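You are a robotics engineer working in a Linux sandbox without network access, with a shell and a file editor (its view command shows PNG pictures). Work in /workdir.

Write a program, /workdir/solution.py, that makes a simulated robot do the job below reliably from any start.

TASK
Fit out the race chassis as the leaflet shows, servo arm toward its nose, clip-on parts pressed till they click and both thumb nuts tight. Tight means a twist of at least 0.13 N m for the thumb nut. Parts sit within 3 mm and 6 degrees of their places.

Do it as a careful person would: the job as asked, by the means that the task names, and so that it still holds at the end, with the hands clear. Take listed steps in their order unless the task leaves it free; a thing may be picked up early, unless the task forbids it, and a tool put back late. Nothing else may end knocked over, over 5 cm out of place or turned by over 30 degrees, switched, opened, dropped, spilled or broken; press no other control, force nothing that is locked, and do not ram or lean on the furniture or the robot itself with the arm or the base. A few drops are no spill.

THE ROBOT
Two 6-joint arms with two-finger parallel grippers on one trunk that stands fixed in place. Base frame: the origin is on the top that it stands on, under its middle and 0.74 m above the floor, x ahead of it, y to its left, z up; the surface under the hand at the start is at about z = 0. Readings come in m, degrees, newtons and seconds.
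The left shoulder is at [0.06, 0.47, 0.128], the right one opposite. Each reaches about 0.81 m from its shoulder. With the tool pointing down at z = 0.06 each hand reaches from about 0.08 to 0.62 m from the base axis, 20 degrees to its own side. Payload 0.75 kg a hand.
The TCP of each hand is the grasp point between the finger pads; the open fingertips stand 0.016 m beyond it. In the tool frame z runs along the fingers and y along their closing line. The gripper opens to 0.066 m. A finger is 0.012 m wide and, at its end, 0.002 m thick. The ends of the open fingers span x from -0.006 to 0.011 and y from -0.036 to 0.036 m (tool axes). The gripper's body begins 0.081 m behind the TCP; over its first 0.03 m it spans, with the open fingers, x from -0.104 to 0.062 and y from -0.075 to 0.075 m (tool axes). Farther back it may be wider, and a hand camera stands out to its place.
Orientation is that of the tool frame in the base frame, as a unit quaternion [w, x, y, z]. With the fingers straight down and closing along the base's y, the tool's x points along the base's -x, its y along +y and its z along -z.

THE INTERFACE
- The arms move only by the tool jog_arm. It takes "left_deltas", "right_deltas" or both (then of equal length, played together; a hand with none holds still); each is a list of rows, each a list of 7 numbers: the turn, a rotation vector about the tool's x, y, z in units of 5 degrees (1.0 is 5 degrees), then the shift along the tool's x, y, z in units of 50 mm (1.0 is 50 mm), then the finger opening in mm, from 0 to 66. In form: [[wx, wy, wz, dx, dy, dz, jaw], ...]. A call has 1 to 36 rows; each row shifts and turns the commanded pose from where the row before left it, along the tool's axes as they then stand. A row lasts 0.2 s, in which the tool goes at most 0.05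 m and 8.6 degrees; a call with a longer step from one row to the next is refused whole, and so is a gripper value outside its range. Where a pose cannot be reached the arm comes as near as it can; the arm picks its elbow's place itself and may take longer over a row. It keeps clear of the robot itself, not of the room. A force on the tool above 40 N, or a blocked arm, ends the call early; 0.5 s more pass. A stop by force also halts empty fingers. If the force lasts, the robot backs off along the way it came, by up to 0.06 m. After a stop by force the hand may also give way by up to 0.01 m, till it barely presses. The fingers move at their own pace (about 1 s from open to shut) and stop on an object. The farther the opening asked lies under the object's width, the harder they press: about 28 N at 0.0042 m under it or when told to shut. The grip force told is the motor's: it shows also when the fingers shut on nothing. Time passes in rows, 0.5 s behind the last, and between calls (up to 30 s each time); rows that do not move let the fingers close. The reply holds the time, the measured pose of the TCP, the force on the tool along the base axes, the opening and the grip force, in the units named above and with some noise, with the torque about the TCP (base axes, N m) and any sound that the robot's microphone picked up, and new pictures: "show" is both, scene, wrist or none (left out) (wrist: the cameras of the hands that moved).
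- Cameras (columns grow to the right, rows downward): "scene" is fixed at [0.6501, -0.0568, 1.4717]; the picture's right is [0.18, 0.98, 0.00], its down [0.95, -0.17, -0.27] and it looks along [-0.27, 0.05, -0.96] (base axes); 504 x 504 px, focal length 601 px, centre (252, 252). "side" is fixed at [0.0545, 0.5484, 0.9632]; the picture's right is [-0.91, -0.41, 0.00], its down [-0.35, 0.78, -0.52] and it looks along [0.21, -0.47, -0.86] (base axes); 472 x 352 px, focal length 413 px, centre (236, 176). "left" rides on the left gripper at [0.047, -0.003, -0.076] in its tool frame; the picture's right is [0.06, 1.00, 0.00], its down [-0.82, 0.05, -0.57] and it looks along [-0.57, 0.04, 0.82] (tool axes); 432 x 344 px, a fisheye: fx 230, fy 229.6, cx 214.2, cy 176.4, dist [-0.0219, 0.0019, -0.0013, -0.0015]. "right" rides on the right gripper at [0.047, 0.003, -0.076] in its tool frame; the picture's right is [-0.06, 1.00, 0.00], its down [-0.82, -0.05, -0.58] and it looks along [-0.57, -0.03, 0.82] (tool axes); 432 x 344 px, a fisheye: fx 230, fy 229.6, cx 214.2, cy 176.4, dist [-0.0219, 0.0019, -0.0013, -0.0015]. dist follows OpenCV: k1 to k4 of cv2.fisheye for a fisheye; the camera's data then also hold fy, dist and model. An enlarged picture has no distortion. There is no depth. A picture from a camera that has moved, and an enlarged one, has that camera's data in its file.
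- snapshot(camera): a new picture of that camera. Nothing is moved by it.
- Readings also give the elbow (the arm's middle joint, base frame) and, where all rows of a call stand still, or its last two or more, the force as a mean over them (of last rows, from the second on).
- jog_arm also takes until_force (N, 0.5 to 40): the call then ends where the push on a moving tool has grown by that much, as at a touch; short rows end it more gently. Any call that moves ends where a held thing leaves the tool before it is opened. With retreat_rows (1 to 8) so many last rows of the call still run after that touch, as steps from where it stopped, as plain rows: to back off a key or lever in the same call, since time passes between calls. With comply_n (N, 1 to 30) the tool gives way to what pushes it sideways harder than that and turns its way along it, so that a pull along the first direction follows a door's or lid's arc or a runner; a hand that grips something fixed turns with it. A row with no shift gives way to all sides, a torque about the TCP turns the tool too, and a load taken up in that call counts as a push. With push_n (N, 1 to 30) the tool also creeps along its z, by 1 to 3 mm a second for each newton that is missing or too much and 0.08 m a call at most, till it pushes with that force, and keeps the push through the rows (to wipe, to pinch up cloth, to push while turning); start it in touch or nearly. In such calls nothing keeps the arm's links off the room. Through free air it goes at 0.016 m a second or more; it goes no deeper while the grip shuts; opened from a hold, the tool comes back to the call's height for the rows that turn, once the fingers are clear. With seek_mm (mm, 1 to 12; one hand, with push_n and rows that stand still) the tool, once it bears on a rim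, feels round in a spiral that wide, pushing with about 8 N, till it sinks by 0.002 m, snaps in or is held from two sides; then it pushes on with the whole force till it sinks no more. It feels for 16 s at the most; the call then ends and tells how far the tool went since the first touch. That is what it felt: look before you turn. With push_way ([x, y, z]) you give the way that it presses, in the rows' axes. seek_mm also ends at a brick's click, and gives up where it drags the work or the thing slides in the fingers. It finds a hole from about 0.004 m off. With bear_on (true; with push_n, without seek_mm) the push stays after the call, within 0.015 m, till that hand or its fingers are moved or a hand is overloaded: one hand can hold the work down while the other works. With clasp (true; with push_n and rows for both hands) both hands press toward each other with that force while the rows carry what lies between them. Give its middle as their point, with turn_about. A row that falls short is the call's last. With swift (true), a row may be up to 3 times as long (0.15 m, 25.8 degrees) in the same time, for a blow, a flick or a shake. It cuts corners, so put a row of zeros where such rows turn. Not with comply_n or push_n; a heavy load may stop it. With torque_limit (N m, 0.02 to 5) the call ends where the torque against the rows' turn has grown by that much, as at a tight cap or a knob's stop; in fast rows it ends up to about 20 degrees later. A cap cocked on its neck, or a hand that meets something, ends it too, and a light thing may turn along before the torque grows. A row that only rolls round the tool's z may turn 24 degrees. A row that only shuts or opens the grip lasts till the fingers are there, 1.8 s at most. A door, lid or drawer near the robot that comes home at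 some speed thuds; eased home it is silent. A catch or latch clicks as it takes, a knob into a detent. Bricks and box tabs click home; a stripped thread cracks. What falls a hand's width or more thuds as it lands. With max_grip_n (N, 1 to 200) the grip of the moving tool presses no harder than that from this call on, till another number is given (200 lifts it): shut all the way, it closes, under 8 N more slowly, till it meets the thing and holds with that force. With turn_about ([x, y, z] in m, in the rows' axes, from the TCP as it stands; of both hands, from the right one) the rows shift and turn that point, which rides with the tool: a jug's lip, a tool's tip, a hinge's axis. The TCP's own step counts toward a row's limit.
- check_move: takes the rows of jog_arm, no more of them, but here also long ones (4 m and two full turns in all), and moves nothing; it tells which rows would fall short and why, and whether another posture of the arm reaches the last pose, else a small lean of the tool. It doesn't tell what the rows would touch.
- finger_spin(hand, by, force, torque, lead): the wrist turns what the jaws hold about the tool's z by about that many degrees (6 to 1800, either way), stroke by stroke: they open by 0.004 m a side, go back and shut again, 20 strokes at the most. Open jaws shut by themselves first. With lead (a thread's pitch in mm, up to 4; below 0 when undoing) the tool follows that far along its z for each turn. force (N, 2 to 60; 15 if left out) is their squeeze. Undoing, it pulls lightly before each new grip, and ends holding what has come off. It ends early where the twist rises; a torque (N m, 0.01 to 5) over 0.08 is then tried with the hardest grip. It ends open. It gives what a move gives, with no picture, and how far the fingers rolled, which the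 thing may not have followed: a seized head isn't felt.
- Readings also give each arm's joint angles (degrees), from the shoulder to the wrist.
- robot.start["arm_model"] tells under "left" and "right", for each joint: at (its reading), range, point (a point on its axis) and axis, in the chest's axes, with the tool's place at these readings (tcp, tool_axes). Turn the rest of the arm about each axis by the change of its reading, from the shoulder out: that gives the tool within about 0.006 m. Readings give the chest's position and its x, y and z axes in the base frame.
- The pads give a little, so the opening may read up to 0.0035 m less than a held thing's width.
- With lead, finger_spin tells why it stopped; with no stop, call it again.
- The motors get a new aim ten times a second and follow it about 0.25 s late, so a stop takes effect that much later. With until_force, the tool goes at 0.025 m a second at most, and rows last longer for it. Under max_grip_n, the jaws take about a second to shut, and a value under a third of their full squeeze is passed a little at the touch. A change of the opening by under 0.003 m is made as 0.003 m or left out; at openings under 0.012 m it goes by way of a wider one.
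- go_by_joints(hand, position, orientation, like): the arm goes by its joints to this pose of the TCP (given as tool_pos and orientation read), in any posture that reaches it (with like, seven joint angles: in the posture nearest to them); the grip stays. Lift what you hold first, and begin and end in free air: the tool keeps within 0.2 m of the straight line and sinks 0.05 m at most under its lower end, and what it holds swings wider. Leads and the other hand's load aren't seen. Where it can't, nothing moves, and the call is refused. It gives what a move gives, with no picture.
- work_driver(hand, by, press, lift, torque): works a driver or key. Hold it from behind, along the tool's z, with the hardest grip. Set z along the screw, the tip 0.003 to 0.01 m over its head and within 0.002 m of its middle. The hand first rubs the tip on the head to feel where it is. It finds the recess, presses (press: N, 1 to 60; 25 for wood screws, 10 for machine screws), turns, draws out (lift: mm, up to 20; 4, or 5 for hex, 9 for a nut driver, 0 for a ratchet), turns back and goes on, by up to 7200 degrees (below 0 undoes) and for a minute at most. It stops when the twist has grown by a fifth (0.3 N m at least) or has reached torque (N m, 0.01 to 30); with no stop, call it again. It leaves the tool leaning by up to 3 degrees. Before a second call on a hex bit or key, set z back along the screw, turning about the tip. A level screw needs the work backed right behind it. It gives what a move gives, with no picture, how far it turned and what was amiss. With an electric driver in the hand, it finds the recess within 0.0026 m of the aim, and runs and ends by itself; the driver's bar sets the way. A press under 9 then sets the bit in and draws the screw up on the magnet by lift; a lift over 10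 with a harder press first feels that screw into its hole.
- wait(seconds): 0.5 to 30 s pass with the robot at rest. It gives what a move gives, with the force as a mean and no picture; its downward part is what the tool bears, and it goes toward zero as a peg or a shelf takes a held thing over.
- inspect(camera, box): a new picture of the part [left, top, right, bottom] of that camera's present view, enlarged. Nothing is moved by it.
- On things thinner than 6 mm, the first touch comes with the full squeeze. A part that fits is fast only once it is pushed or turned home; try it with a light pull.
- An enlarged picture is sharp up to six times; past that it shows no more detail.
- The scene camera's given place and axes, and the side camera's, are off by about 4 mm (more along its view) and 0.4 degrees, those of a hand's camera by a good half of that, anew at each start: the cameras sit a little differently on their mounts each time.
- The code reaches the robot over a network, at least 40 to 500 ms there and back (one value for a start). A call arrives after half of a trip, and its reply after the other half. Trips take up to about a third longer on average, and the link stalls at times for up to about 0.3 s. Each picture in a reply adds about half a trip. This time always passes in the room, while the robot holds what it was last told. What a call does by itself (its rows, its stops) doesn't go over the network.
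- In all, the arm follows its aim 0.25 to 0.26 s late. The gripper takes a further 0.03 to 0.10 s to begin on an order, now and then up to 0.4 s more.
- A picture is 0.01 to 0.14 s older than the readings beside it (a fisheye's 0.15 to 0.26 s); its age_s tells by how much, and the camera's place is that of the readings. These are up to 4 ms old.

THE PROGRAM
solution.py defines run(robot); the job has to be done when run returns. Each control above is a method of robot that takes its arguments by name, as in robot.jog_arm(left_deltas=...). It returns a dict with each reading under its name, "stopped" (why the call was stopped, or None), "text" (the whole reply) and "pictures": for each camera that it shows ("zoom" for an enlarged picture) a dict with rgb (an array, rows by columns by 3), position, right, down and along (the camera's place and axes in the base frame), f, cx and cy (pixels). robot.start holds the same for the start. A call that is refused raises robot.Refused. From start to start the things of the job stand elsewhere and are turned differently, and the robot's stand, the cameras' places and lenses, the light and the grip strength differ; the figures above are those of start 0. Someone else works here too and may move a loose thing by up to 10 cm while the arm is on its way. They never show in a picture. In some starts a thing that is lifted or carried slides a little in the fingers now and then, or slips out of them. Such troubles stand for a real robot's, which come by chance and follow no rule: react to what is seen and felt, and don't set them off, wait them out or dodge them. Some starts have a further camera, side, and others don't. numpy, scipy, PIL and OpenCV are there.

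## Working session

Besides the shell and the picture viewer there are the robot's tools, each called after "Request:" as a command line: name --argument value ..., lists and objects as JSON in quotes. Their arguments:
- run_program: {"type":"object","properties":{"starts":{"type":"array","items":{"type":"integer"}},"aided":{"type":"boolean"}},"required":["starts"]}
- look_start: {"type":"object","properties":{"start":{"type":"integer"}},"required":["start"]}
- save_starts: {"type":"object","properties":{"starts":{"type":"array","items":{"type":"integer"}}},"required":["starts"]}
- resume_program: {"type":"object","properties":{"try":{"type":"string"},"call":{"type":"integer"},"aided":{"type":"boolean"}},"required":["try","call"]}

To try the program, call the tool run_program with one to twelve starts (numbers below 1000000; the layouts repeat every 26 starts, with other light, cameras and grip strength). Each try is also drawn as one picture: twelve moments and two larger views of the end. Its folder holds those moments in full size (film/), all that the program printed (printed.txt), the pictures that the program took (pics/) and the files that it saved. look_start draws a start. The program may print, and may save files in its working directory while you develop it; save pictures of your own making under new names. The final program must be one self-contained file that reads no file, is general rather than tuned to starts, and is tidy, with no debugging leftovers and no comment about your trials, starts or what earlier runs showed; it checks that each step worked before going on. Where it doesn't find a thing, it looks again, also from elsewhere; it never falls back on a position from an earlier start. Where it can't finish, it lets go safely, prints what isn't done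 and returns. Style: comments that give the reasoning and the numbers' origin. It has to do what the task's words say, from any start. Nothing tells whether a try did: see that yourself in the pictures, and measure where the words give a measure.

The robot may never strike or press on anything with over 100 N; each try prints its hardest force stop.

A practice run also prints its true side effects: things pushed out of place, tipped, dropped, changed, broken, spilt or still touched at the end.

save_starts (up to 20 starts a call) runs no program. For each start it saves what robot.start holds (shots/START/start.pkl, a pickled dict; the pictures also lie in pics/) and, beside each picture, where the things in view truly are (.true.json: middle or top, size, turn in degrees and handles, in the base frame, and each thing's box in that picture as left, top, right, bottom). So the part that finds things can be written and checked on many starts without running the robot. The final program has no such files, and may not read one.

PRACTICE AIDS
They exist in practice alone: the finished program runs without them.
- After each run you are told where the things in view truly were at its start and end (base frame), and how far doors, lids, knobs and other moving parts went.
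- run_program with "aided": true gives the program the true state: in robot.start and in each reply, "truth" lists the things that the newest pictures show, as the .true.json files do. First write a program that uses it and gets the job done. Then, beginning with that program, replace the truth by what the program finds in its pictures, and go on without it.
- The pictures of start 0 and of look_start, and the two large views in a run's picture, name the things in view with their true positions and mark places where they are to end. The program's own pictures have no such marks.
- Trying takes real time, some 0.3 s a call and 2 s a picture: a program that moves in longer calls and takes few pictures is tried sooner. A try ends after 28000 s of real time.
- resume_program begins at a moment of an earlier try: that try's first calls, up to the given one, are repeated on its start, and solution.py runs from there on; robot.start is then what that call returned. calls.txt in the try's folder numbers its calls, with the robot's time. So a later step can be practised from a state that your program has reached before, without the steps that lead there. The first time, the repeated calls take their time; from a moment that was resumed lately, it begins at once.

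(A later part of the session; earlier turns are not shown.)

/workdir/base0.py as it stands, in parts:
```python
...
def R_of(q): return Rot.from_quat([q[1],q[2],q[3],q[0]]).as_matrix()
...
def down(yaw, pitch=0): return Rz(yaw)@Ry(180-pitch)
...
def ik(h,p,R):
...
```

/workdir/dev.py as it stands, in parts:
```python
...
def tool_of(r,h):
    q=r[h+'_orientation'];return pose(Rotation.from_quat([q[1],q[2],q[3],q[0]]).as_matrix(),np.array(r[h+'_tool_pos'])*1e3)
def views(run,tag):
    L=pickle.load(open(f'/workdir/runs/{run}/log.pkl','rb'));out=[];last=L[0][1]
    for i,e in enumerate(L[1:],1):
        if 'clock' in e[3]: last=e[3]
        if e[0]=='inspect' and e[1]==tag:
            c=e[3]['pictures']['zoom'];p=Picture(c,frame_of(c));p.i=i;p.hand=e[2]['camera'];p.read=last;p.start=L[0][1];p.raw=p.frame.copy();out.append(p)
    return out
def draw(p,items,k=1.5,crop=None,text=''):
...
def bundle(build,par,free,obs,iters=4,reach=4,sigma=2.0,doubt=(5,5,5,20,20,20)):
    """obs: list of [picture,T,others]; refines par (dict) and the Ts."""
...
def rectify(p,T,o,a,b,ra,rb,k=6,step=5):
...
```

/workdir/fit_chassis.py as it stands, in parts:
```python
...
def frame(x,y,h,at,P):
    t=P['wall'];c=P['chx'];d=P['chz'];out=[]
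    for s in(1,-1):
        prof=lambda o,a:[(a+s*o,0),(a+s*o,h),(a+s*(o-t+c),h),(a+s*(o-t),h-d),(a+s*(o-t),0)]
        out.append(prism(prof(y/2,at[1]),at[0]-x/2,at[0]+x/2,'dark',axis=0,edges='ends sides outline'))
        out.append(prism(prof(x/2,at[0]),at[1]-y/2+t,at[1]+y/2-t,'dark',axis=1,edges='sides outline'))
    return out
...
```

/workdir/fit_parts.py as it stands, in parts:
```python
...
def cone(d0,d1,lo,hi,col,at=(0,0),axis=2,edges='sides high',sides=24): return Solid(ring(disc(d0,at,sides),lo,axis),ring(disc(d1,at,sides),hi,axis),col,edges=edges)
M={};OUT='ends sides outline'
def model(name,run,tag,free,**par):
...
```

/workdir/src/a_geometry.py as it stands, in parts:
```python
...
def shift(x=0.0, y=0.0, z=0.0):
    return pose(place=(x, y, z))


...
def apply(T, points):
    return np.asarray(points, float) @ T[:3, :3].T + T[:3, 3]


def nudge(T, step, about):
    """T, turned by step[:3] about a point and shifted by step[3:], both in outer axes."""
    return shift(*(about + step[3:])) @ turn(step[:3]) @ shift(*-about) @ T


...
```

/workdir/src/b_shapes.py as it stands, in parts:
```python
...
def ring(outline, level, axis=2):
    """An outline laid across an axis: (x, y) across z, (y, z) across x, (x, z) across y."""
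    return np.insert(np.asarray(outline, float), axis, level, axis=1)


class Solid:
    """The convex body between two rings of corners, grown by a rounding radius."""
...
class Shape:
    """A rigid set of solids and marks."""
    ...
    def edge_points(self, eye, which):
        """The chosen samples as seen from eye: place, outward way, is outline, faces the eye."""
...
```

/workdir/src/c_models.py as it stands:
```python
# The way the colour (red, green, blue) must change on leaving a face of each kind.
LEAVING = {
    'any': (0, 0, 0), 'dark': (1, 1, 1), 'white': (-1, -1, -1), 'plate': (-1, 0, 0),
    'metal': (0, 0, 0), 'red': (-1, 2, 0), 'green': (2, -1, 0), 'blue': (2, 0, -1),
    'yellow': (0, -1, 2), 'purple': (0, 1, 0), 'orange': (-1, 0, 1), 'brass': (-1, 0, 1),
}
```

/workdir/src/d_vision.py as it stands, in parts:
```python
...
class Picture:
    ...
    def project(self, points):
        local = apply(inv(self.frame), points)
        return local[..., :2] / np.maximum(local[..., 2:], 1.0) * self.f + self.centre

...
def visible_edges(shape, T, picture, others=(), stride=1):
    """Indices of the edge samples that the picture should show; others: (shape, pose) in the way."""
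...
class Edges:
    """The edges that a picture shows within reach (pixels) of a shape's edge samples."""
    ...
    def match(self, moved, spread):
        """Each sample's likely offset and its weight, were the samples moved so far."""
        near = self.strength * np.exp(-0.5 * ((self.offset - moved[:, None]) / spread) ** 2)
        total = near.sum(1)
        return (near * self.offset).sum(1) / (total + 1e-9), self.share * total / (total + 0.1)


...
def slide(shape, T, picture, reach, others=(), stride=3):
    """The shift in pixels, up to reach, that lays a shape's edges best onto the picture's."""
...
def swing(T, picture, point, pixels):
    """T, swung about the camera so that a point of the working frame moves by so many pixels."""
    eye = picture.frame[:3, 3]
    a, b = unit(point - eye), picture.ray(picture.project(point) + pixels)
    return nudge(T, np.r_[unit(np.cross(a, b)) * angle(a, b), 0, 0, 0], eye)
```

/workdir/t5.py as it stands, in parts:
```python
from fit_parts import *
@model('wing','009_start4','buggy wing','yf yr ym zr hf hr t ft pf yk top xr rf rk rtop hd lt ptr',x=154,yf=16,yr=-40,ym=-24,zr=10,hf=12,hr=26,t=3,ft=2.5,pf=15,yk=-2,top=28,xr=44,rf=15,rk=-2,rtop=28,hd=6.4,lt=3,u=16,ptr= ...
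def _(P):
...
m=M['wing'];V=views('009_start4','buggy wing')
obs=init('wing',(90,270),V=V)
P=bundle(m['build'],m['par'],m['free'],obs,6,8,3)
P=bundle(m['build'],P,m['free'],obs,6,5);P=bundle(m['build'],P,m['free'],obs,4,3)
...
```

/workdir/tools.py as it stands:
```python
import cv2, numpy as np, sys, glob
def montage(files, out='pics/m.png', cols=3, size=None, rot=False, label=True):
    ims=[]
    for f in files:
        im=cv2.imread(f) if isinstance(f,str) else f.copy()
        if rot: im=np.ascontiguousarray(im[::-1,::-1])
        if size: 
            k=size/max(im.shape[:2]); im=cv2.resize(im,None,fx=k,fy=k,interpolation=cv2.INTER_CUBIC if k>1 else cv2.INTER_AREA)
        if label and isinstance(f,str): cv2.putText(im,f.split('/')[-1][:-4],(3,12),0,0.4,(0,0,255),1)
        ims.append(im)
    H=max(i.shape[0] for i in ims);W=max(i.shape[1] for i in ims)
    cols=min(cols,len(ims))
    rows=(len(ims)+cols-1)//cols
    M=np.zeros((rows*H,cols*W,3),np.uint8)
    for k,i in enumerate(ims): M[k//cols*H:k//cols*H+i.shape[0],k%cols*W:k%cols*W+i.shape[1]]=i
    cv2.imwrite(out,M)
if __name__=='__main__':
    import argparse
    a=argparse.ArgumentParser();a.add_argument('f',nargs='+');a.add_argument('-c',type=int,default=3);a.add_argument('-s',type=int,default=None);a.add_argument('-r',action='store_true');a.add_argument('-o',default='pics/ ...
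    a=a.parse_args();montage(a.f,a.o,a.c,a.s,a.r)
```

View /workdir/pics/m.png

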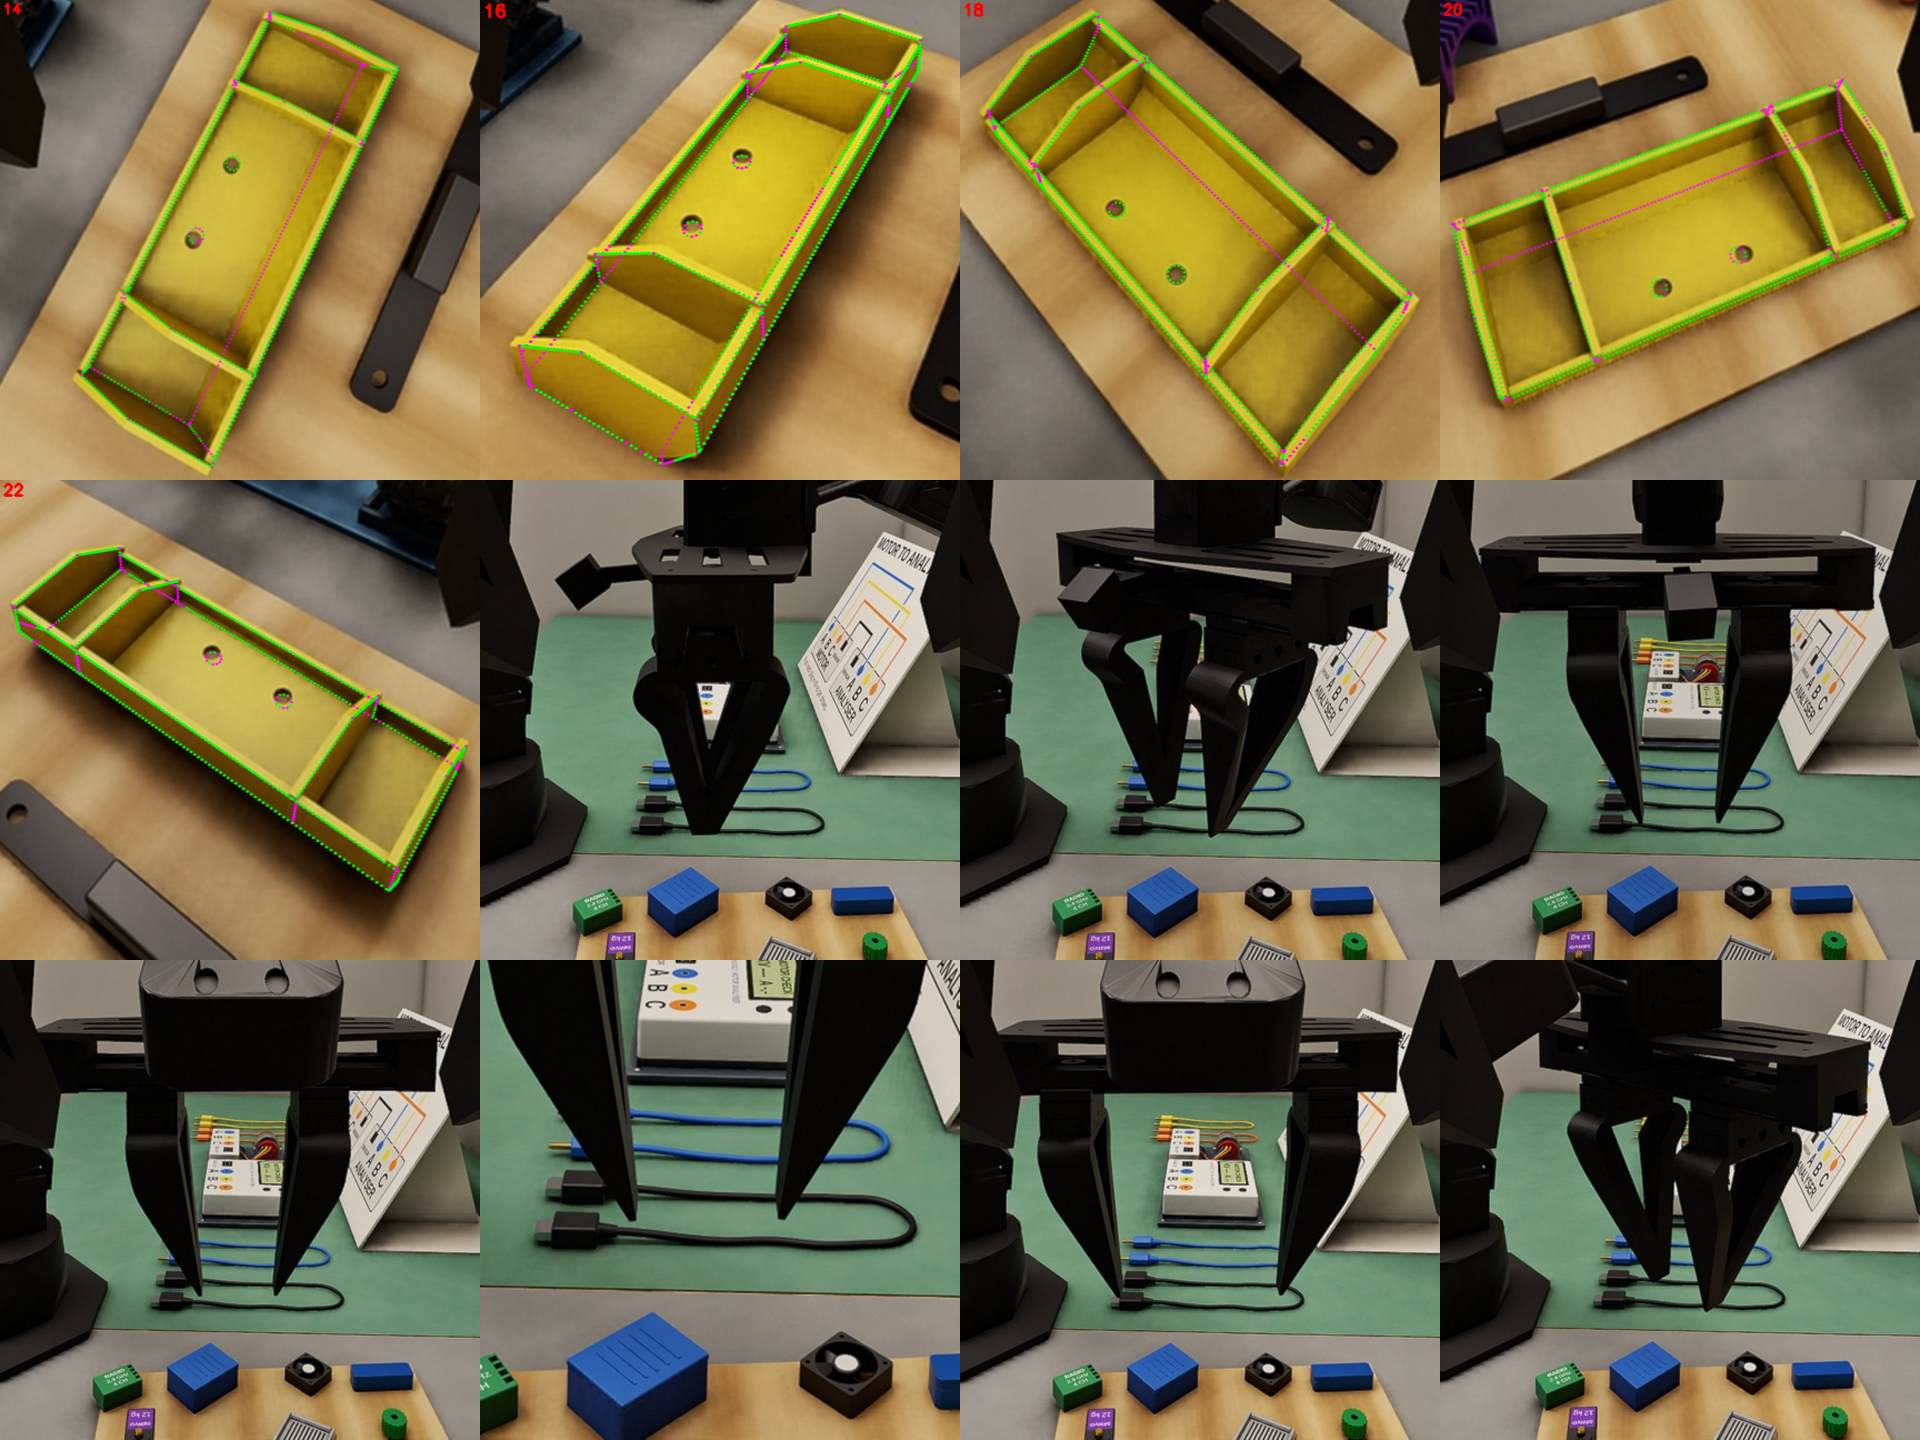

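```bash
cd /workdir && python - <<'E'
s=open('t5.py').read()
s=s.replace("yf=16,yr=-40,ym=-24,zr=10,hf=12,hr=26,t=3,ft=2.5,pf=15,yk=-2,top=28,xr=44,rf=15,rk=-2,rtop=28","yf=14,yr=-42,ym=-26,zr=11,hf=11,hr=25,t=3,ft=3,pf=14,yk=-7,top=28,xr=45,rf=14,rk=-7,rtop=28")
s=s[:s.index("P=bundle")]+"""
fr=[k for k in m['free'] if k not in('t','lt','top')]
P=bundle(m['build'],m['par'],fr,obs,8,3,1.5)
P=bundle(m['build'],P,m['free'],obs,6,2.5,1.5)
S=m['build'](P);pickle.dump((P,[o[1] for o in obs]),open('wing.pkl','wb'))
ims=[draw(p,[(S,T)],2,15) for p,T in obs[:4]]
V=views('010_start4','other')
for p in V:
    if p.i in(27,28,32,35):
        T=tool_of(p.read,'left');a=X if p.i<30 else Y
        ims.append(rectify(p,T,(0,0,0),a,-Z,(-50,50),(-30,70),4.8))
montage(ims,cols=4,size=480)
"""
open('t5.py','w').write(s)
E
python t5.py
```

```text
wing 14 (90, (0, 0)) 0.7; wing 16 (90, (0, 0)) 0.71; wing 18 (90, (0, 0)) 0.73; wing 20 (90, (0, 0)) 0.65; wing 22 (90, (0, 0)) 0.68; 
support 0.70 min 0.62 rms 0.43 yf=13.63 yr=-40.89 ym=-26.49 zr=12.12 hf=12.78 hr=25.48 ft=2.57 pf=13.62 yk=-9.14(~0.3) xr=44.55 rf=13.55 rk=-8.66(~0.3) rtop=27.36 hd=6.44 ptr=27.14
support 0.71 min 0.64 rms 0.42 yf=13.58 yr=-40.57 ym=-26.51 zr=11.33 hf=11.96(~0.3) hr=25.04(~0.3) t=3.00 ft=2.03 pf=12.87(~0.3) yk=-8.82(~0.3) top=27.15(~0.3) xr=44.55 rf=12.78(~0.3) rk=-8.46(~0.3) rtop=26.61 hd=6.44 lt=2.57 ptr=26.60(~0.3)
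```

View /workdir/pics/m.png

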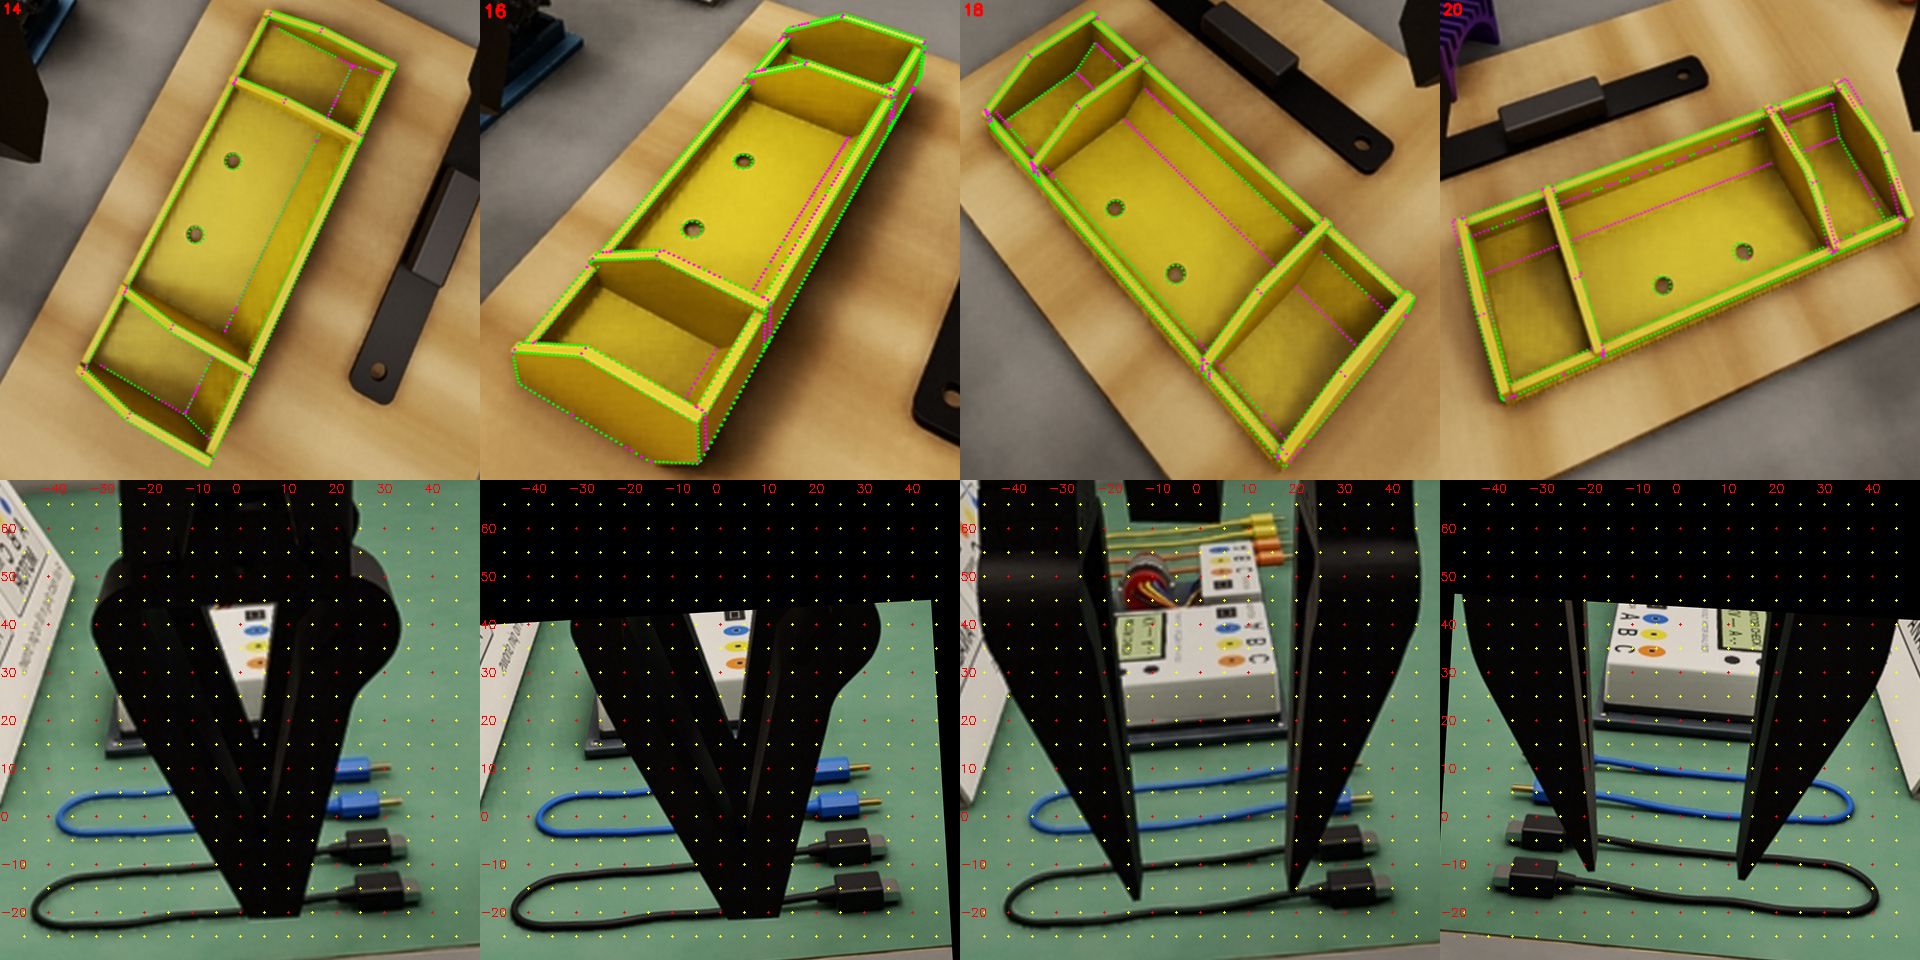

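```bash
cd /workdir && cat > t6.py <<'E'
from dev import *
OUT='ends sides outline'
def build(P,jaw):
    P=type('P',(),P);out=[]
    for s in(1,-1):
        def lv(z,x0,x1,y0,t,i0,i1): return ring([(x0,s*(jaw/2+y0)),(x1,s*(jaw/2+y0)),(x1-i1,s*(jaw/2+y0+t)),(x0+i0,s*(jaw/2+y0+t))],z)
        a=lv(16,P.a0,P.a1,P.ay,P.at,0,0);b=lv(-20,P.b0,P.b1,P.by,P.bt,P.i0,P.i1)
        out.append(Solid(a,b,'dark',edges='low sides outline'))
        out.append(box(64,25,-80,-20,'dark',(0,s*(jaw/2+14)),edges=''))
    return Shape(out)
P=dict(a0=-5.5,a1=5.5,ay=0,at=1.5,b0=-24,b1=16,by=2,bt=18,i0=0,i1=0)
own=views('010_start4','own');oth=views('010_start4','other');obs=[]
for p in own+oth:
    h=p.hand if p in own else 'left';jaw=p.read[h+'_gripper_width']*1e3;T=tool_of(p.read,h);S=build(P,jaw)
    if p in oth: d,s=slide(S,T,p,60);T=swing(T,p,T[:3,3],d)
    f=fit(S,T,[p],14,(1,1,1,4,4,4) if p in own else (3,3,3,9,9,9));obs.append([p,f.T,jaw,T])
# bundle with a jaw per view
free=[k for k in P if k!='a1'];P0=dict(P)
for it in range(14):
    reach=8 if it<6 else 4;n=len(free);H=np.eye(n)/9;g=np.array([P0[k]-P[k] for k in free])/9;res=[]
    for o in obs:
        p,T,jaw,T0=o;counts=[];orig=Shape.samples_on
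        Shape.samples_on=staticmethod(lambda a,b,s:(counts.append(orig(a,b,s)),counts[-1])[1]);S=build(P,jaw);V=[]
        for k in free:
            c=iter(counts);Shape.samples_on=staticmethod(lambda a,b,s:next(c));q=dict(P);q[k]+=.02;V.append(build(q,jaw))
        Shape.samples_on=staticmethod(orig)
        doubt=(.1,.1,.1,4,4,4) if p in own else (1,1,1,9,9,9)
        f=fit(S,T,[p],reach,doubt,prior=T0);o[1]=T=f.T;w=visible_edges(S,T,p);e=Edges(S,T,p,w,reach*1.5);off,wt=e.match(np.zeros(len(w)),reach/3)
        eye=apply(inv(T),p.frame[:3,3]);J=np.array([((p.project(apply(T,v.edge_points(eye,w)[0]))-e.pixel)*e.normal).sum(1)/0.02 for v in V]).T;J[np.abs(J)>50]=0
        A=e.rates;Q=np.linalg.inv(A.T*wt@A+np.diag(9/np.square(doubt)));B=J.T*wt@A
        H+=J.T*wt@J-B@Q@B.T;g+=J.T*wt@off-B@Q@(A.T*wt@off);res.append(f.support)
    for k,v in zip(free,np.linalg.solve(H,g)): P[k]+=v
print({k:round(float(v),2) for k,v in P.items()},np.round(res,2))
for p,T,jaw,T0 in obs:
    if p in own: print(p.hand,jaw,gap(inv(T0)@T,np.eye(4)))
montage([draw(o[0],[(build(P,o[2]),o[1])],1.1) for o in obs if o[0].i in(4,6,7,12,28,30,32,35)],cols=4)
E
python t6.py
```

```text
{'a0': -4.23, 'a1': 5.5, 'ay': -0.79, 'at': 1.17, 'b0': -17.67, 'b1': 13.09, 'by': 2.98, 'bt': 13.16, 'i0': 0.2, 'i1': 0.41} [0.85 0.9  0.89 0.9  0.91 0.91 0.85 0.9  0.89 0.88 0.6  0.72 0.8  0.35 0.76 0.78 0.78 0.73 0.84 0.81 0.72 0.7  0.78]
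left 66.10000000000001 [ 0.   -0.    0.01  3.29 -1.   -1.4 ]
left 39.9 [ 0.    0.    0.01  3.6  -0.59 -2.85]
left 39.9 [ 0.02 -0.    0.03  3.58 -0.6  -2.44]
left 19.900000000000002 [ 0.    0.    0.    5.02 -0.76 -5.73]
left 0.0 [-0.    0.   -0.    1.44  0.69  0.59]
left 0.0 [-0.    0.    0.    1.54  0.74  0.63]
right 66.10000000000001 [-0.    0.   -0.    0.97 -1.34  2.65]
right 39.9 [-0.01  0.    0.    1.61 -1.28  0.72]
right 39.9 [-0.05  0.    0.01  1.53 -1.32  1.34]
right 19.900000000000002 [-0.01 -0.    0.01  3.42 -1.13 -3.23]
right 0.0 [ 0.    0.    0.    1.49 -0.72  0.61]
right 0.0 [ 0.    0.    0.    1.66 -0.79  0.68]
```

View /workdir/pics/m.png

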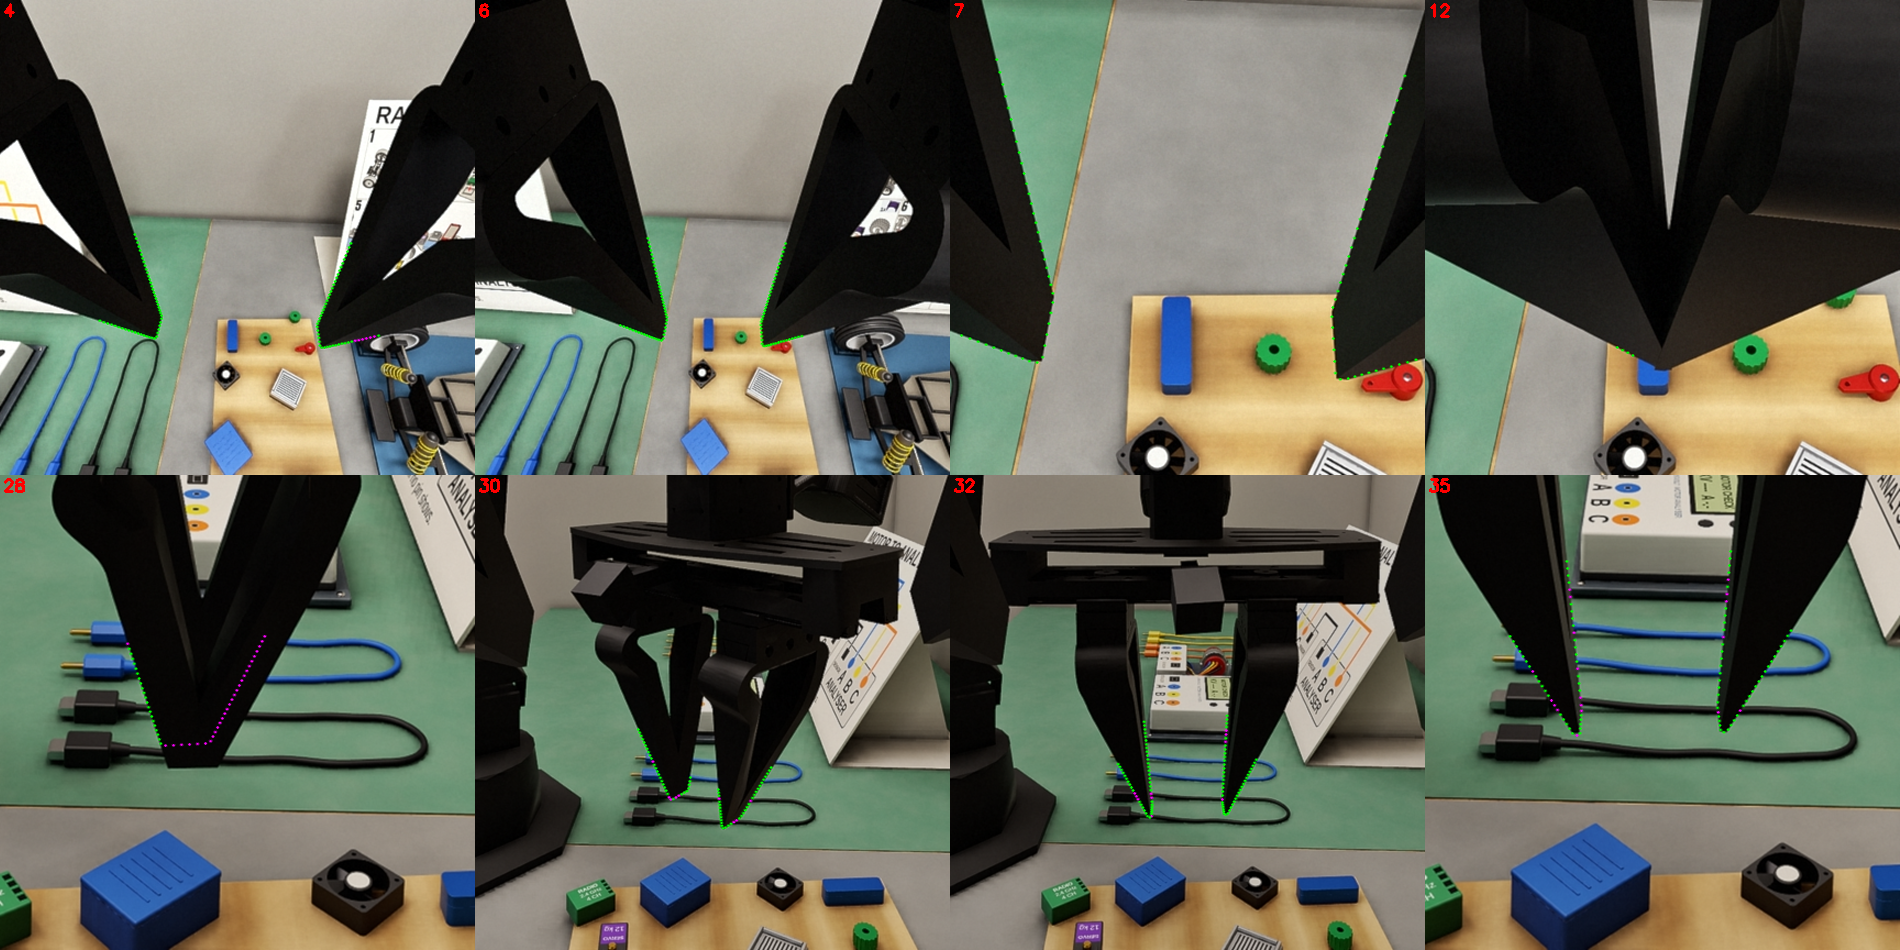

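```bash
cd /workdir && cat > t7.py <<'E'
exec(open('t6.py').read().split('own=views')[0])
P=dict(a0=-5,a1=5.5,ay=0,at=1.2,b0=-19,b1=13.5,by=3,bt=13.5,i0=0,i1=0)
own=[p for p in views('010_start4','own') if p.read[p.hand+'_gripper_width']>.01];oth=[p for p in views('010_start4','other') if p.i!=28]
groups=[]
for h in('left','right'):
    g=[p for p in own if p.hand==h]
    for p in g: p.frame=inv(tool_of(p.read,h))@p.frame;p.jaw=p.read[h+'_gripper_width']*1e3
    groups.append([g,shift(1.5,-1,1),np.array([.2,.2,.2,4,4,4])])
for p in oth:
    p.frame=inv(tool_of(p.read,'left'))@p.frame;p.jaw=p.read['left_gripper_width']*1e3;S=build(P,p.jaw);T=np.eye(4)
    d,s=slide(S,T,p,60);T=swing(T,p,T[:3,3],d);T=fit(S,T,[p],14,(3,3,3,9,9,9)).T;groups.append([[p],T,np.array([2,2,2,6,6,6])])
free=[k for k in P if k not in('a1','i0','i1')];P0=dict(P)
for it in range(24):
    reach=12 if it<8 else 6 if it<16 else 3;n=len(free);N=n+6*len(groups);H=np.zeros((N,N));g=np.zeros(N);H[:n,:n]=np.eye(n)/9;g[:n]=[(P0[k]-P[k])/9 for k in free];sup=[]
    for gi,(pics,T,doubt) in enumerate(groups):
        ix=np.r_[:n,n+6*gi:n+6*gi+6];H[ix[n:],ix[n:]]+=4/doubt**2;g[ix[n:]]-=4*gap(T,np.eye(4))/doubt**2
        for p in pics:
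            counts=[];orig=Shape.samples_on
            Shape.samples_on=staticmethod(lambda a,b,s:(counts.append(orig(a,b,s)),counts[-1])[1]);S=build(P,p.jaw);S.middle=np.zeros(3);V=[]
            for k in free:
                c=iter(counts);Shape.samples_on=staticmethod(lambda a,b,s:next(c));q=dict(P);q[k]+=.02;V.append(build(q,p.jaw))
            Shape.samples_on=staticmethod(orig)
            w=visible_edges(S,T,p);e=Edges(S,T,p,w,reach*1.5);off,wt=e.match(np.zeros(len(w)),reach/3);sup.append(wt.sum()/e.share.sum())
            eye=apply(inv(T),p.frame[:3,3]);J=np.array([((p.project(apply(T,v.edge_points(eye,w)[0]))-e.pixel)*e.normal).sum(1)/0.02 for v in V]).T;J[np.abs(J)>50]=0
            A=np.c_[J,e.rates];H[np.ix_(ix,ix)]+=A.T*wt@A;g[ix]+=A.T*wt@off
    d=np.linalg.solve(H,g)
    for k,v in zip(free,d): P[k]+=v
    for gi,G in enumerate(groups): G[1]=nudge(G[1],d[n+6*gi:n+6*gi+6],G[1][:3,3])
print({k:round(float(v),2) for k,v in P.items()},np.round(sup,2),np.sqrt(np.diag(np.linalg.inv(H)))[:n+6])
for G in groups[:2]: print(gap(G[1],np.eye(4)))
E
python t7.py; tail -30 runs/007_start2/solution.py; head -c 3000 runs/007_start2/printed.txt
```

```text
{'a0': -4.47, 'a1': 5.5, 'ay': -0.13, 'at': 1.3, 'b0': -18.04, 'b1': 12.5, 'by': 3.64, 'bt': 13.82, 'i0': 0.0, 'i1': 0.0} [0.84 0.9  0.9  0.9  0.86 0.9  0.9  0.88 0.82 0.8  0.83 0.83 0.77 0.86 0.83 0.69 0.63 0.82] [0.1  0.05 0.09 0.22 0.17 0.07 0.2  0.07 0.1  0.06 0.1  0.03 0.24]
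[ 0.14 -0.03  0.18  2.39 -0.52  0.34]
[-0.16  0.01 -0.03  0.22 -1.42  4.31]
        if h in SG:
            p0,R0=np.array(s.r.start[h+'_tool_pos']),R_of(s.r.start[h+'_orientation']);p,R=s.pose(h)
            c['position']=p+R@R0.T@(c['position']-p0)
            for k in('right','down','along'): c[k]=R@R0.T@c[k]
        return c
    def zoom(s,h,P,size,tag=''):
        c=s.camnow(h);u,d=proj(c,P);H,W=c['rgb'].shape[:2];w=min(H/2,max(W/12,c['f']*size/2/d))
        u=np.clip(u,[w,w],[W-w,H-w])
        return s.call('inspect',tag,camera=h,box=[int(u[0]-w),int(u[1]-w),int(u[0]+w),int(u[1]+w)])['pictures']['zoom']
    def viewpose(s,P,yaw,pitch,dist,off=12):
        R=down(yaw,pitch);a=np.radians(35-off)
        al=R@np.array([-np.sin(a),0,np.cos(a)])
        return np.array(P)-al*dist-R@np.array([0.047,0,-0.076]),R
    def save(s): pickle.dump(s.log,open('log.pkl','wb'))
def run(robot):
    x=X(robot)
    x.go('right',[0.3,-0.35,0.25],down(0))
    h='left'
    p=np.array([0.33,0.1,0.16]);R=down(0)
    x.go(h,p,R,tag='m')
    for i in range(3): x.go(h,p,R,tag='m')
    x.call('wait','m',seconds=3)
    for ax in range(3):
        for d in [1]*6+[-1]*12+[3,3]:
            p=p.copy();p[ax]+=d*0.001
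            x.go(h,p,R,tag='m');x.log[-1]+=(p,)
    x.go(h,[0.25,0.4,0.25],down(0))
    for y in (-0.16,-0.08,0,0.08):
        x.zoom('scene',[0.325,-0.015+y,0.02],0.2,tag='scene')
    x.save()
```

```bash
cd /workdir
python - <<'E'
import pickle,base0,numpy as np
np.set_printoptions(precision=2,suppress=True,linewidth=200)
L=pickle.load(open('runs/007_start2/log.pkl','rb'))
p=np.array([0.33,0.1,0.16])
for e in L[1:]:
    if e[1]!='m': continue
    r=e[3]
    if len(e)>4: p=e[4]
    qc=base0.ik('left',p,base0.down(0));qm=base0.ik('left',np.array(r['left_tool_pos']),base0.R_of(r['left_orientation']))
    print(r['clock'],p*1e3,np.array(r['left_tool_pos'])*1e3-p*1e3,(qm-qc)[[0,1,3,4,5,6]],r['left_contact_force'])
print(L[3][3]['text']);print(L[3][3].keys())
E
```

```text
3.6 [330. 100. 160.] [-1.6 -1.3  8. ] [ 0.26 -0.54 -0.71 -0.01  0.67  0.49] [0.3, -1.6, 4.0]
4.5 [330. 100. 160.] [-0.5 -1.   6.8] [ 0.13 -0.43 -0.64 -0.01  0.5   0.24] [-0.8, -1.6, 4.5]
5.5 [330. 100. 160.] [-0.5 -0.9  6.5] [ 0.08 -0.4  -0.64  0.08  0.53  0.19] [0.3, -1.1, 3.7]
6.5 [330. 100. 160.] [-1.  -0.9  6. ] [ 0.13 -0.45 -0.46  0.08  0.41  0.24] [-0.5, -1.7, 3.3]
10.2 [330. 100. 160.] [-0.5 -0.6  5.3] [ 0.05 -0.31 -0.54  0.11  0.51  0.15] [-0.9, -0.1, 2.3]
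11.1 [331. 100. 160.] [-1.3 -0.4  5.1] [ 0.11 -0.44 -0.31  0.11  0.4   0.22] [-3.3, 4.0, -1.0]
12.1 [332. 100. 160.] [-1.4  0.5  4.6] [ 0.06 -0.59  0.03  0.11  0.22  0.16] [-4.8, 6.6, -1.5]
13.0 [333. 100. 160.] [-1.6  0.5  3.1] [ 0.06 -0.47  0.13  0.14  0.16  0.17] [-8.2, 8.6, -3.7]
13.9 [334. 100. 160.] [-1.5  0.8  3.5] [ 0.   -0.59  0.23  0.21  0.08  0.1 ] [-8.6, 9.1, -4.0]
14.9 [335. 100. 160.] [-1.9  1.   2.8] [ 0.06 -0.59  0.37  0.14  0.03  0.16] [-8.1, 9.5, -3.5]
15.8 [336. 100. 160.] [-1.7  1.2  3.3] [-0.01 -0.68  0.41  0.21 -0.01  0.09] [-7.9, 10.6, -5.2]
16.8 [335. 100. 160.] [-0.5  1.2  3.4] [-0.13 -0.53  0.16  0.21  0.09  0.08] [-6.1, 9.3, -2.9]
17.7 [334. 100. 160.] [0.5 1.1 3.5] [-0.22 -0.39 -0.07  0.21  0.19 -0.01] [-5.0, 6.8, -2.1]
18.6 [333. 100. 160.] [1.5 1.  3.4] [-0.31 -0.25 -0.27  0.21  0.24 -0.1 ] [-1.5, 3.3, 1.2]
19.6 [332. 100. 160.] [1.9 0.7 3. ] [-0.3  -0.07 -0.46  0.14  0.35 -0.2 ] [3.3, -4.0, 4.3]
20.5 [331. 100. 160.] [2.2 0.6 2.5] [-0.32 -0.01 -0.46  0.14  0.29 -0.22] [2.2, -3.5, 4.2]
21.5 [330. 100. 160.] [2.1 0.5 1.2] [-0.32  0.13 -0.43  0.16  0.28 -0.22] [3.9, -4.8, 4.2]
22.4 [329. 100. 160.] [2.  0.2 0.8] [-0.3   0.29 -0.6   0.19  0.45 -0.2 ] [3.9, -3.3, 3.4]
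23.4 [328. 100. 160.] [ 1.9  0.3 -0.6] [-0.31  0.41 -0.51  0.21  0.4  -0.33] [5.2, -5.8, 3.1]
24.3 [327. 100. 160.] [ 2.1 -0.2 -0.8] [-0.26  0.58 -0.74  0.14  0.54 -0.27] [4.7, -5.8, 2.4]
25.3 [326. 100. 160.] [ 2.5 -0.4 -1.6] [-0.29  0.68 -0.74  0.14  0.44 -0.3 ] [5.2, -6.4, 3.1]
26.2 [325. 100. 160.] [ 2.4 -0.2 -3.1] [-0.26  0.73 -0.53  0.08  0.27 -0.27] [5.7, -7.3, 3.4]
27.2 [324. 100. 160.] [ 2.4 -0.2 -3.8] [-0.28  0.86 -0.59  0.1   0.37 -0.29] [6.8, -7.4, 3.4]
28.1 [327. 100. 160.] [-0.9 -0.1 -3.9] [0.05 0.45 0.06 0.1  0.13 0.04] [-0.1, -0.6, -1.8]
29.1 [330. 100. 160.] [-2.   0.1 -2.2] [0.12 0.18 0.15 0.17 0.22 0.22] [-5.4, 7.3, -4.9]
30.0 [330. 101. 160.] [-1.5 -0.7 -2. ] [ 0.1   0.3  -0.08  0.24  0.23  0.19] [0.4, -1.0, -0.5]
31.0 [330. 102. 160.] [-0.9 -1.3 -2.1] [ 0.08  0.48 -0.33  0.24  0.31  0.18] [2.3, -4.2, 1.4]
31.9 [330. 103. 160.] [-0.3 -1.7 -2.8] [ 0.08  0.7  -0.53  0.17  0.38  0.18] [4.6, -6.3, 3.1]
32.9 [330. 104. 160.] [ 0.  -1.7 -3.3] [ 0.05  0.75 -0.51  0.17  0.31  0.15] [4.5, -7.0, 3.3]
33.8 [330. 105. 160.] [-0.1 -1.9 -3.9] [ 0.08  0.78 -0.44  0.17  0.21  0.18] [5.8, -9.1, 3.2]
34.7 [330. 106. 160.] [ 0.3 -1.7 -5.4] [ 0.04  1.01 -0.5   0.12  0.29  0.15] [5.6, -8.3, 2.4]
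35.7 [330. 105. 160.] [ 0.3 -0.6 -5.4] [-0.04  0.83 -0.23  0.12  0.2   0.06] [4.9, -6.6, 0.7]
36.6 [330. 104. 160.] [ 0.3  0.4 -5.4] [-0.11  0.67  0.02  0.12  0.11  0.1 ] [2.9, -2.8, 0.5]
37.5 [330. 103. 160.] [ 0.3  1.4 -5.2] [-0.19  0.5   0.24  0.12  0.06 -0.09] [-1.3, 1.9, -2.0]
38.5 [330. 102. 160.] [ 0.5  1.8 -4.4] [-0.23  0.32  0.36  0.1  -0.04 -0.12] [-4.7, 6.2, -4.2]
39.4 [330. 101. 160.] [ 0.   2.4 -4.3] [-0.22  0.16  0.59  0.1  -0.1  -0.12] [-3.4, 5.7, -4.4]
40.4 [330. 100. 160.] [ 0.9  2.  -1.6] [-0.33  0.02  0.27  0.21  0.   -0.24] [-5.3, 7.9, -3.4]
41.3 [330.  99. 160.] [ 0.3  2.4 -0.9] [-0.3  -0.13  0.38  0.21  0.05 -0.2 ] [-5.8, 8.4, -5.3]
42.2 [330.  98. 160.] [0.2 1.8 1.3] [-0.22 -0.32  0.25  0.16  0.05 -0.12] [-6.0, 9.0, -2.7]
43.2 [330.  97. 160.] [0.1 2.6 1.5] [-0.27 -0.47  0.44  0.16  0.01 -0.29] [-6.0, 9.9, -3.9]
44.1 [330.  96. 160.] [0.6 2.8 2.9] [-0.35 -0.66  0.45  0.2  -0.08 -0.37] [-6.8, 10.3, -4.5]
45.1 [330.  95. 160.] [0.1 2.5 3.4] [-0.28 -0.68  0.39  0.2   0.01 -0.3 ] [-6.8, 11.6, -4.2]
46.0 [330.  94. 160.] [0.5 2.4 2.4] [-0.31 -0.59  0.46  0.2  -0.14 -0.33] [-7.2, 11.0, -3.6]
47.0 [330.  97. 160.] [ 0.5 -0.7  2.4] [-0.09 -0.07 -0.36  0.2   0.14 -0.1 ] [2.8, -3.2, 4.0]
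47.9 [330. 100. 160.] [-0.4 -1.7 -1.6] [ 0.1   0.55 -0.54  0.14  0.38  0.2 ] [3.6, -6.0, 3.8]
48.8 [330. 100. 161.] [-0.4 -1.5 -2.7] [ 0.09  0.54 -0.31  0.14  0.16  0.19] [1.4, -2.3, 0.2]
49.8 [330. 100. 162.] [-0.4 -1.4 -3.7] [ 0.08  0.54 -0.12  0.14 -0.03  0.18] [-0.3, -1.3, -1.3]
50.7 [330. 100. 163.] [-0.7 -0.7 -4.6] [ 0.05  0.52  0.09  0.17 -0.06  0.15] [-1.8, 1.2, -3.4]
51.6 [330. 100. 164.] [-1.  -0.4 -5.4] [ 0.02  0.49  0.28  0.26 -0.16  0.11] [-1.5, 0.6, -2.2]
52.5 [330. 100. 165.] [-1.4  0.  -6. ] [ 0.09  0.52  0.35  0.13 -0.07  0.19] [-4.1, 5.4, -5.2]
53.5 [330. 100. 166.] [-1.4  0.  -6.6] [ 0.05  0.58  0.38  0.22 -0.09  0.14] [-3.7, 3.4, -5.1]
54.4 [330. 100. 165.] [-0.9 -0.2 -5. ] [0.02 0.53 0.15 0.19 0.03 0.12] [-3.7, 5.1, -5.1]
55.4 [330. 100. 164.] [-0.7 -0.3 -3.8] [ 0.01  0.55 -0.11  0.19  0.27  0.11] [1.6, -2.1, 0.9]
56.3 [330. 100. 163.] [-0.4 -0.7 -2.8] [ 0.02  0.52 -0.26  0.17  0.29  0.12] [2.1, -4.0, 2.2]
57.2 [330. 100. 162.] [-0.3 -0.9 -1.6] [ 0.03  0.43 -0.35  0.14  0.31  0.14] [2.4, -3.4, 1.5]
58.2 [330. 100. 161.] [-0.2 -1.  -0.7] [ 0.03  0.44 -0.54  0.14  0.49  0.13] [3.2, -5.5, 2.6]
59.1 [330. 100. 160.] [-0.2 -1.2 -0.4] [ 0.02  0.4  -0.54  0.21  0.43  0.11] [5.2, -5.8, 2.9]
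60.1 [330. 100. 159.] [ 0.2 -1.2  0. ] [-0.02  0.44 -0.67  0.21  0.53  0.07] [3.7, -6.0, 3.5]
61.0 [330. 100. 158.] [ 0.1 -1.5  0.1] [ 0.01  0.47 -0.75  0.21  0.57  0.1 ] [3.7, -5.6, 2.9]
62.0 [330. 100. 157.] [ 0.4 -1.3  0. ] [-0.07  0.41 -0.63  0.28  0.42  0.02] [4.8, -6.2, 2.6]
62.9 [330. 100. 156.] [ 0.5 -1.5  0.9] [-0.02  0.39 -0.77  0.19  0.52  0.07] [3.1, -5.4, 3.1]
63.9 [330. 100. 155.] [ 0.5 -1.3  0.9] [-0.04  0.35 -0.72  0.19  0.5   0.06] [4.3, -4.8, 3.6]
64.8 [330. 100. 154.] [ 0.2 -1.2  0.6] [-0.01  0.31 -0.59  0.19  0.42  0.08] [4.3, -5.1, 4.4]
65.8 [330. 100. 157.] [-0.1 -0.8 -2.5] [-0.02  0.39 -0.12  0.21  0.02  0.07] [0.1, 0.1, -1.4]
66.7 [330. 100. 160.] [-1.2  0.5 -5.4] [ 0.    0.4   0.43  0.19 -0.12  0.09] [-4.9, 5.4, -5.2]
clock: 4.5
left_tool_pos: [0.3295, 0.099, 0.1668]
left_orientation: [0.003, -0.001, 1.0, -0.004]
left_contact_force: [-0.8, -1.6, 4.5]
left_mean force: [0.69, -1.99, 4.11]
left_ft_torque: [0.19, 0.09, 0.03]
left_gripper_width: 0.0659
left_grip_force: 0.0
left_joint angles: [54.0, 19.7, 0.0, 74.8, 0.1, 84.9, 54.0]
left_elbow: [0.1531, 0.3429, 0.3901]
right_tool_pos: [0.3017, -0.3503, 0.2489]
right_orientation: [-0.003, 0.002, 1.0, 0.004]
right_contact_force: [7.1, 4.5, 2.4]
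right_mean force: [6.92, 4.35, 2.93]
right_ft_torque: [-0.04, -0.11, 0.0]
right_gripper_width: 0.0659
right_grip_force: 0.1
right_joint angles: [26.0, -16.8, 0.0, 103.7, 0.5, 93.2, 26.2]
right_elbow: [0.0339, -0.483, 0.4322]
left joints allow a turn about the tool's z of: [220.0, -120.0]
chest position: [0.0, -0.0001, 0.128]
chest axes: [[1.0, 0.0, 0.0], [0.0, 1.0, 0.0], [0.0, 0.0, 1.0]]
dict_keys(['stopped', 'text', 'clock', 'left_tool_pos', 'left_orientation', 'left_contact_force', 'left_mean force', 'left_ft_torque', 'left_gripper_width', 'left_grip_force', 'left_joint angles', 'left_elbow', 'right_tool_pos', 'right_orientation', 'right_contact_force', 'right_mean force', 'right_ft_torque', 'right_gripper_width', 'right_grip_force', 'right_joint angles', 'right_elbow', "left joints allow a turn about the tool's z of", 'chest position', 'chest axes', 'pictures'])
```

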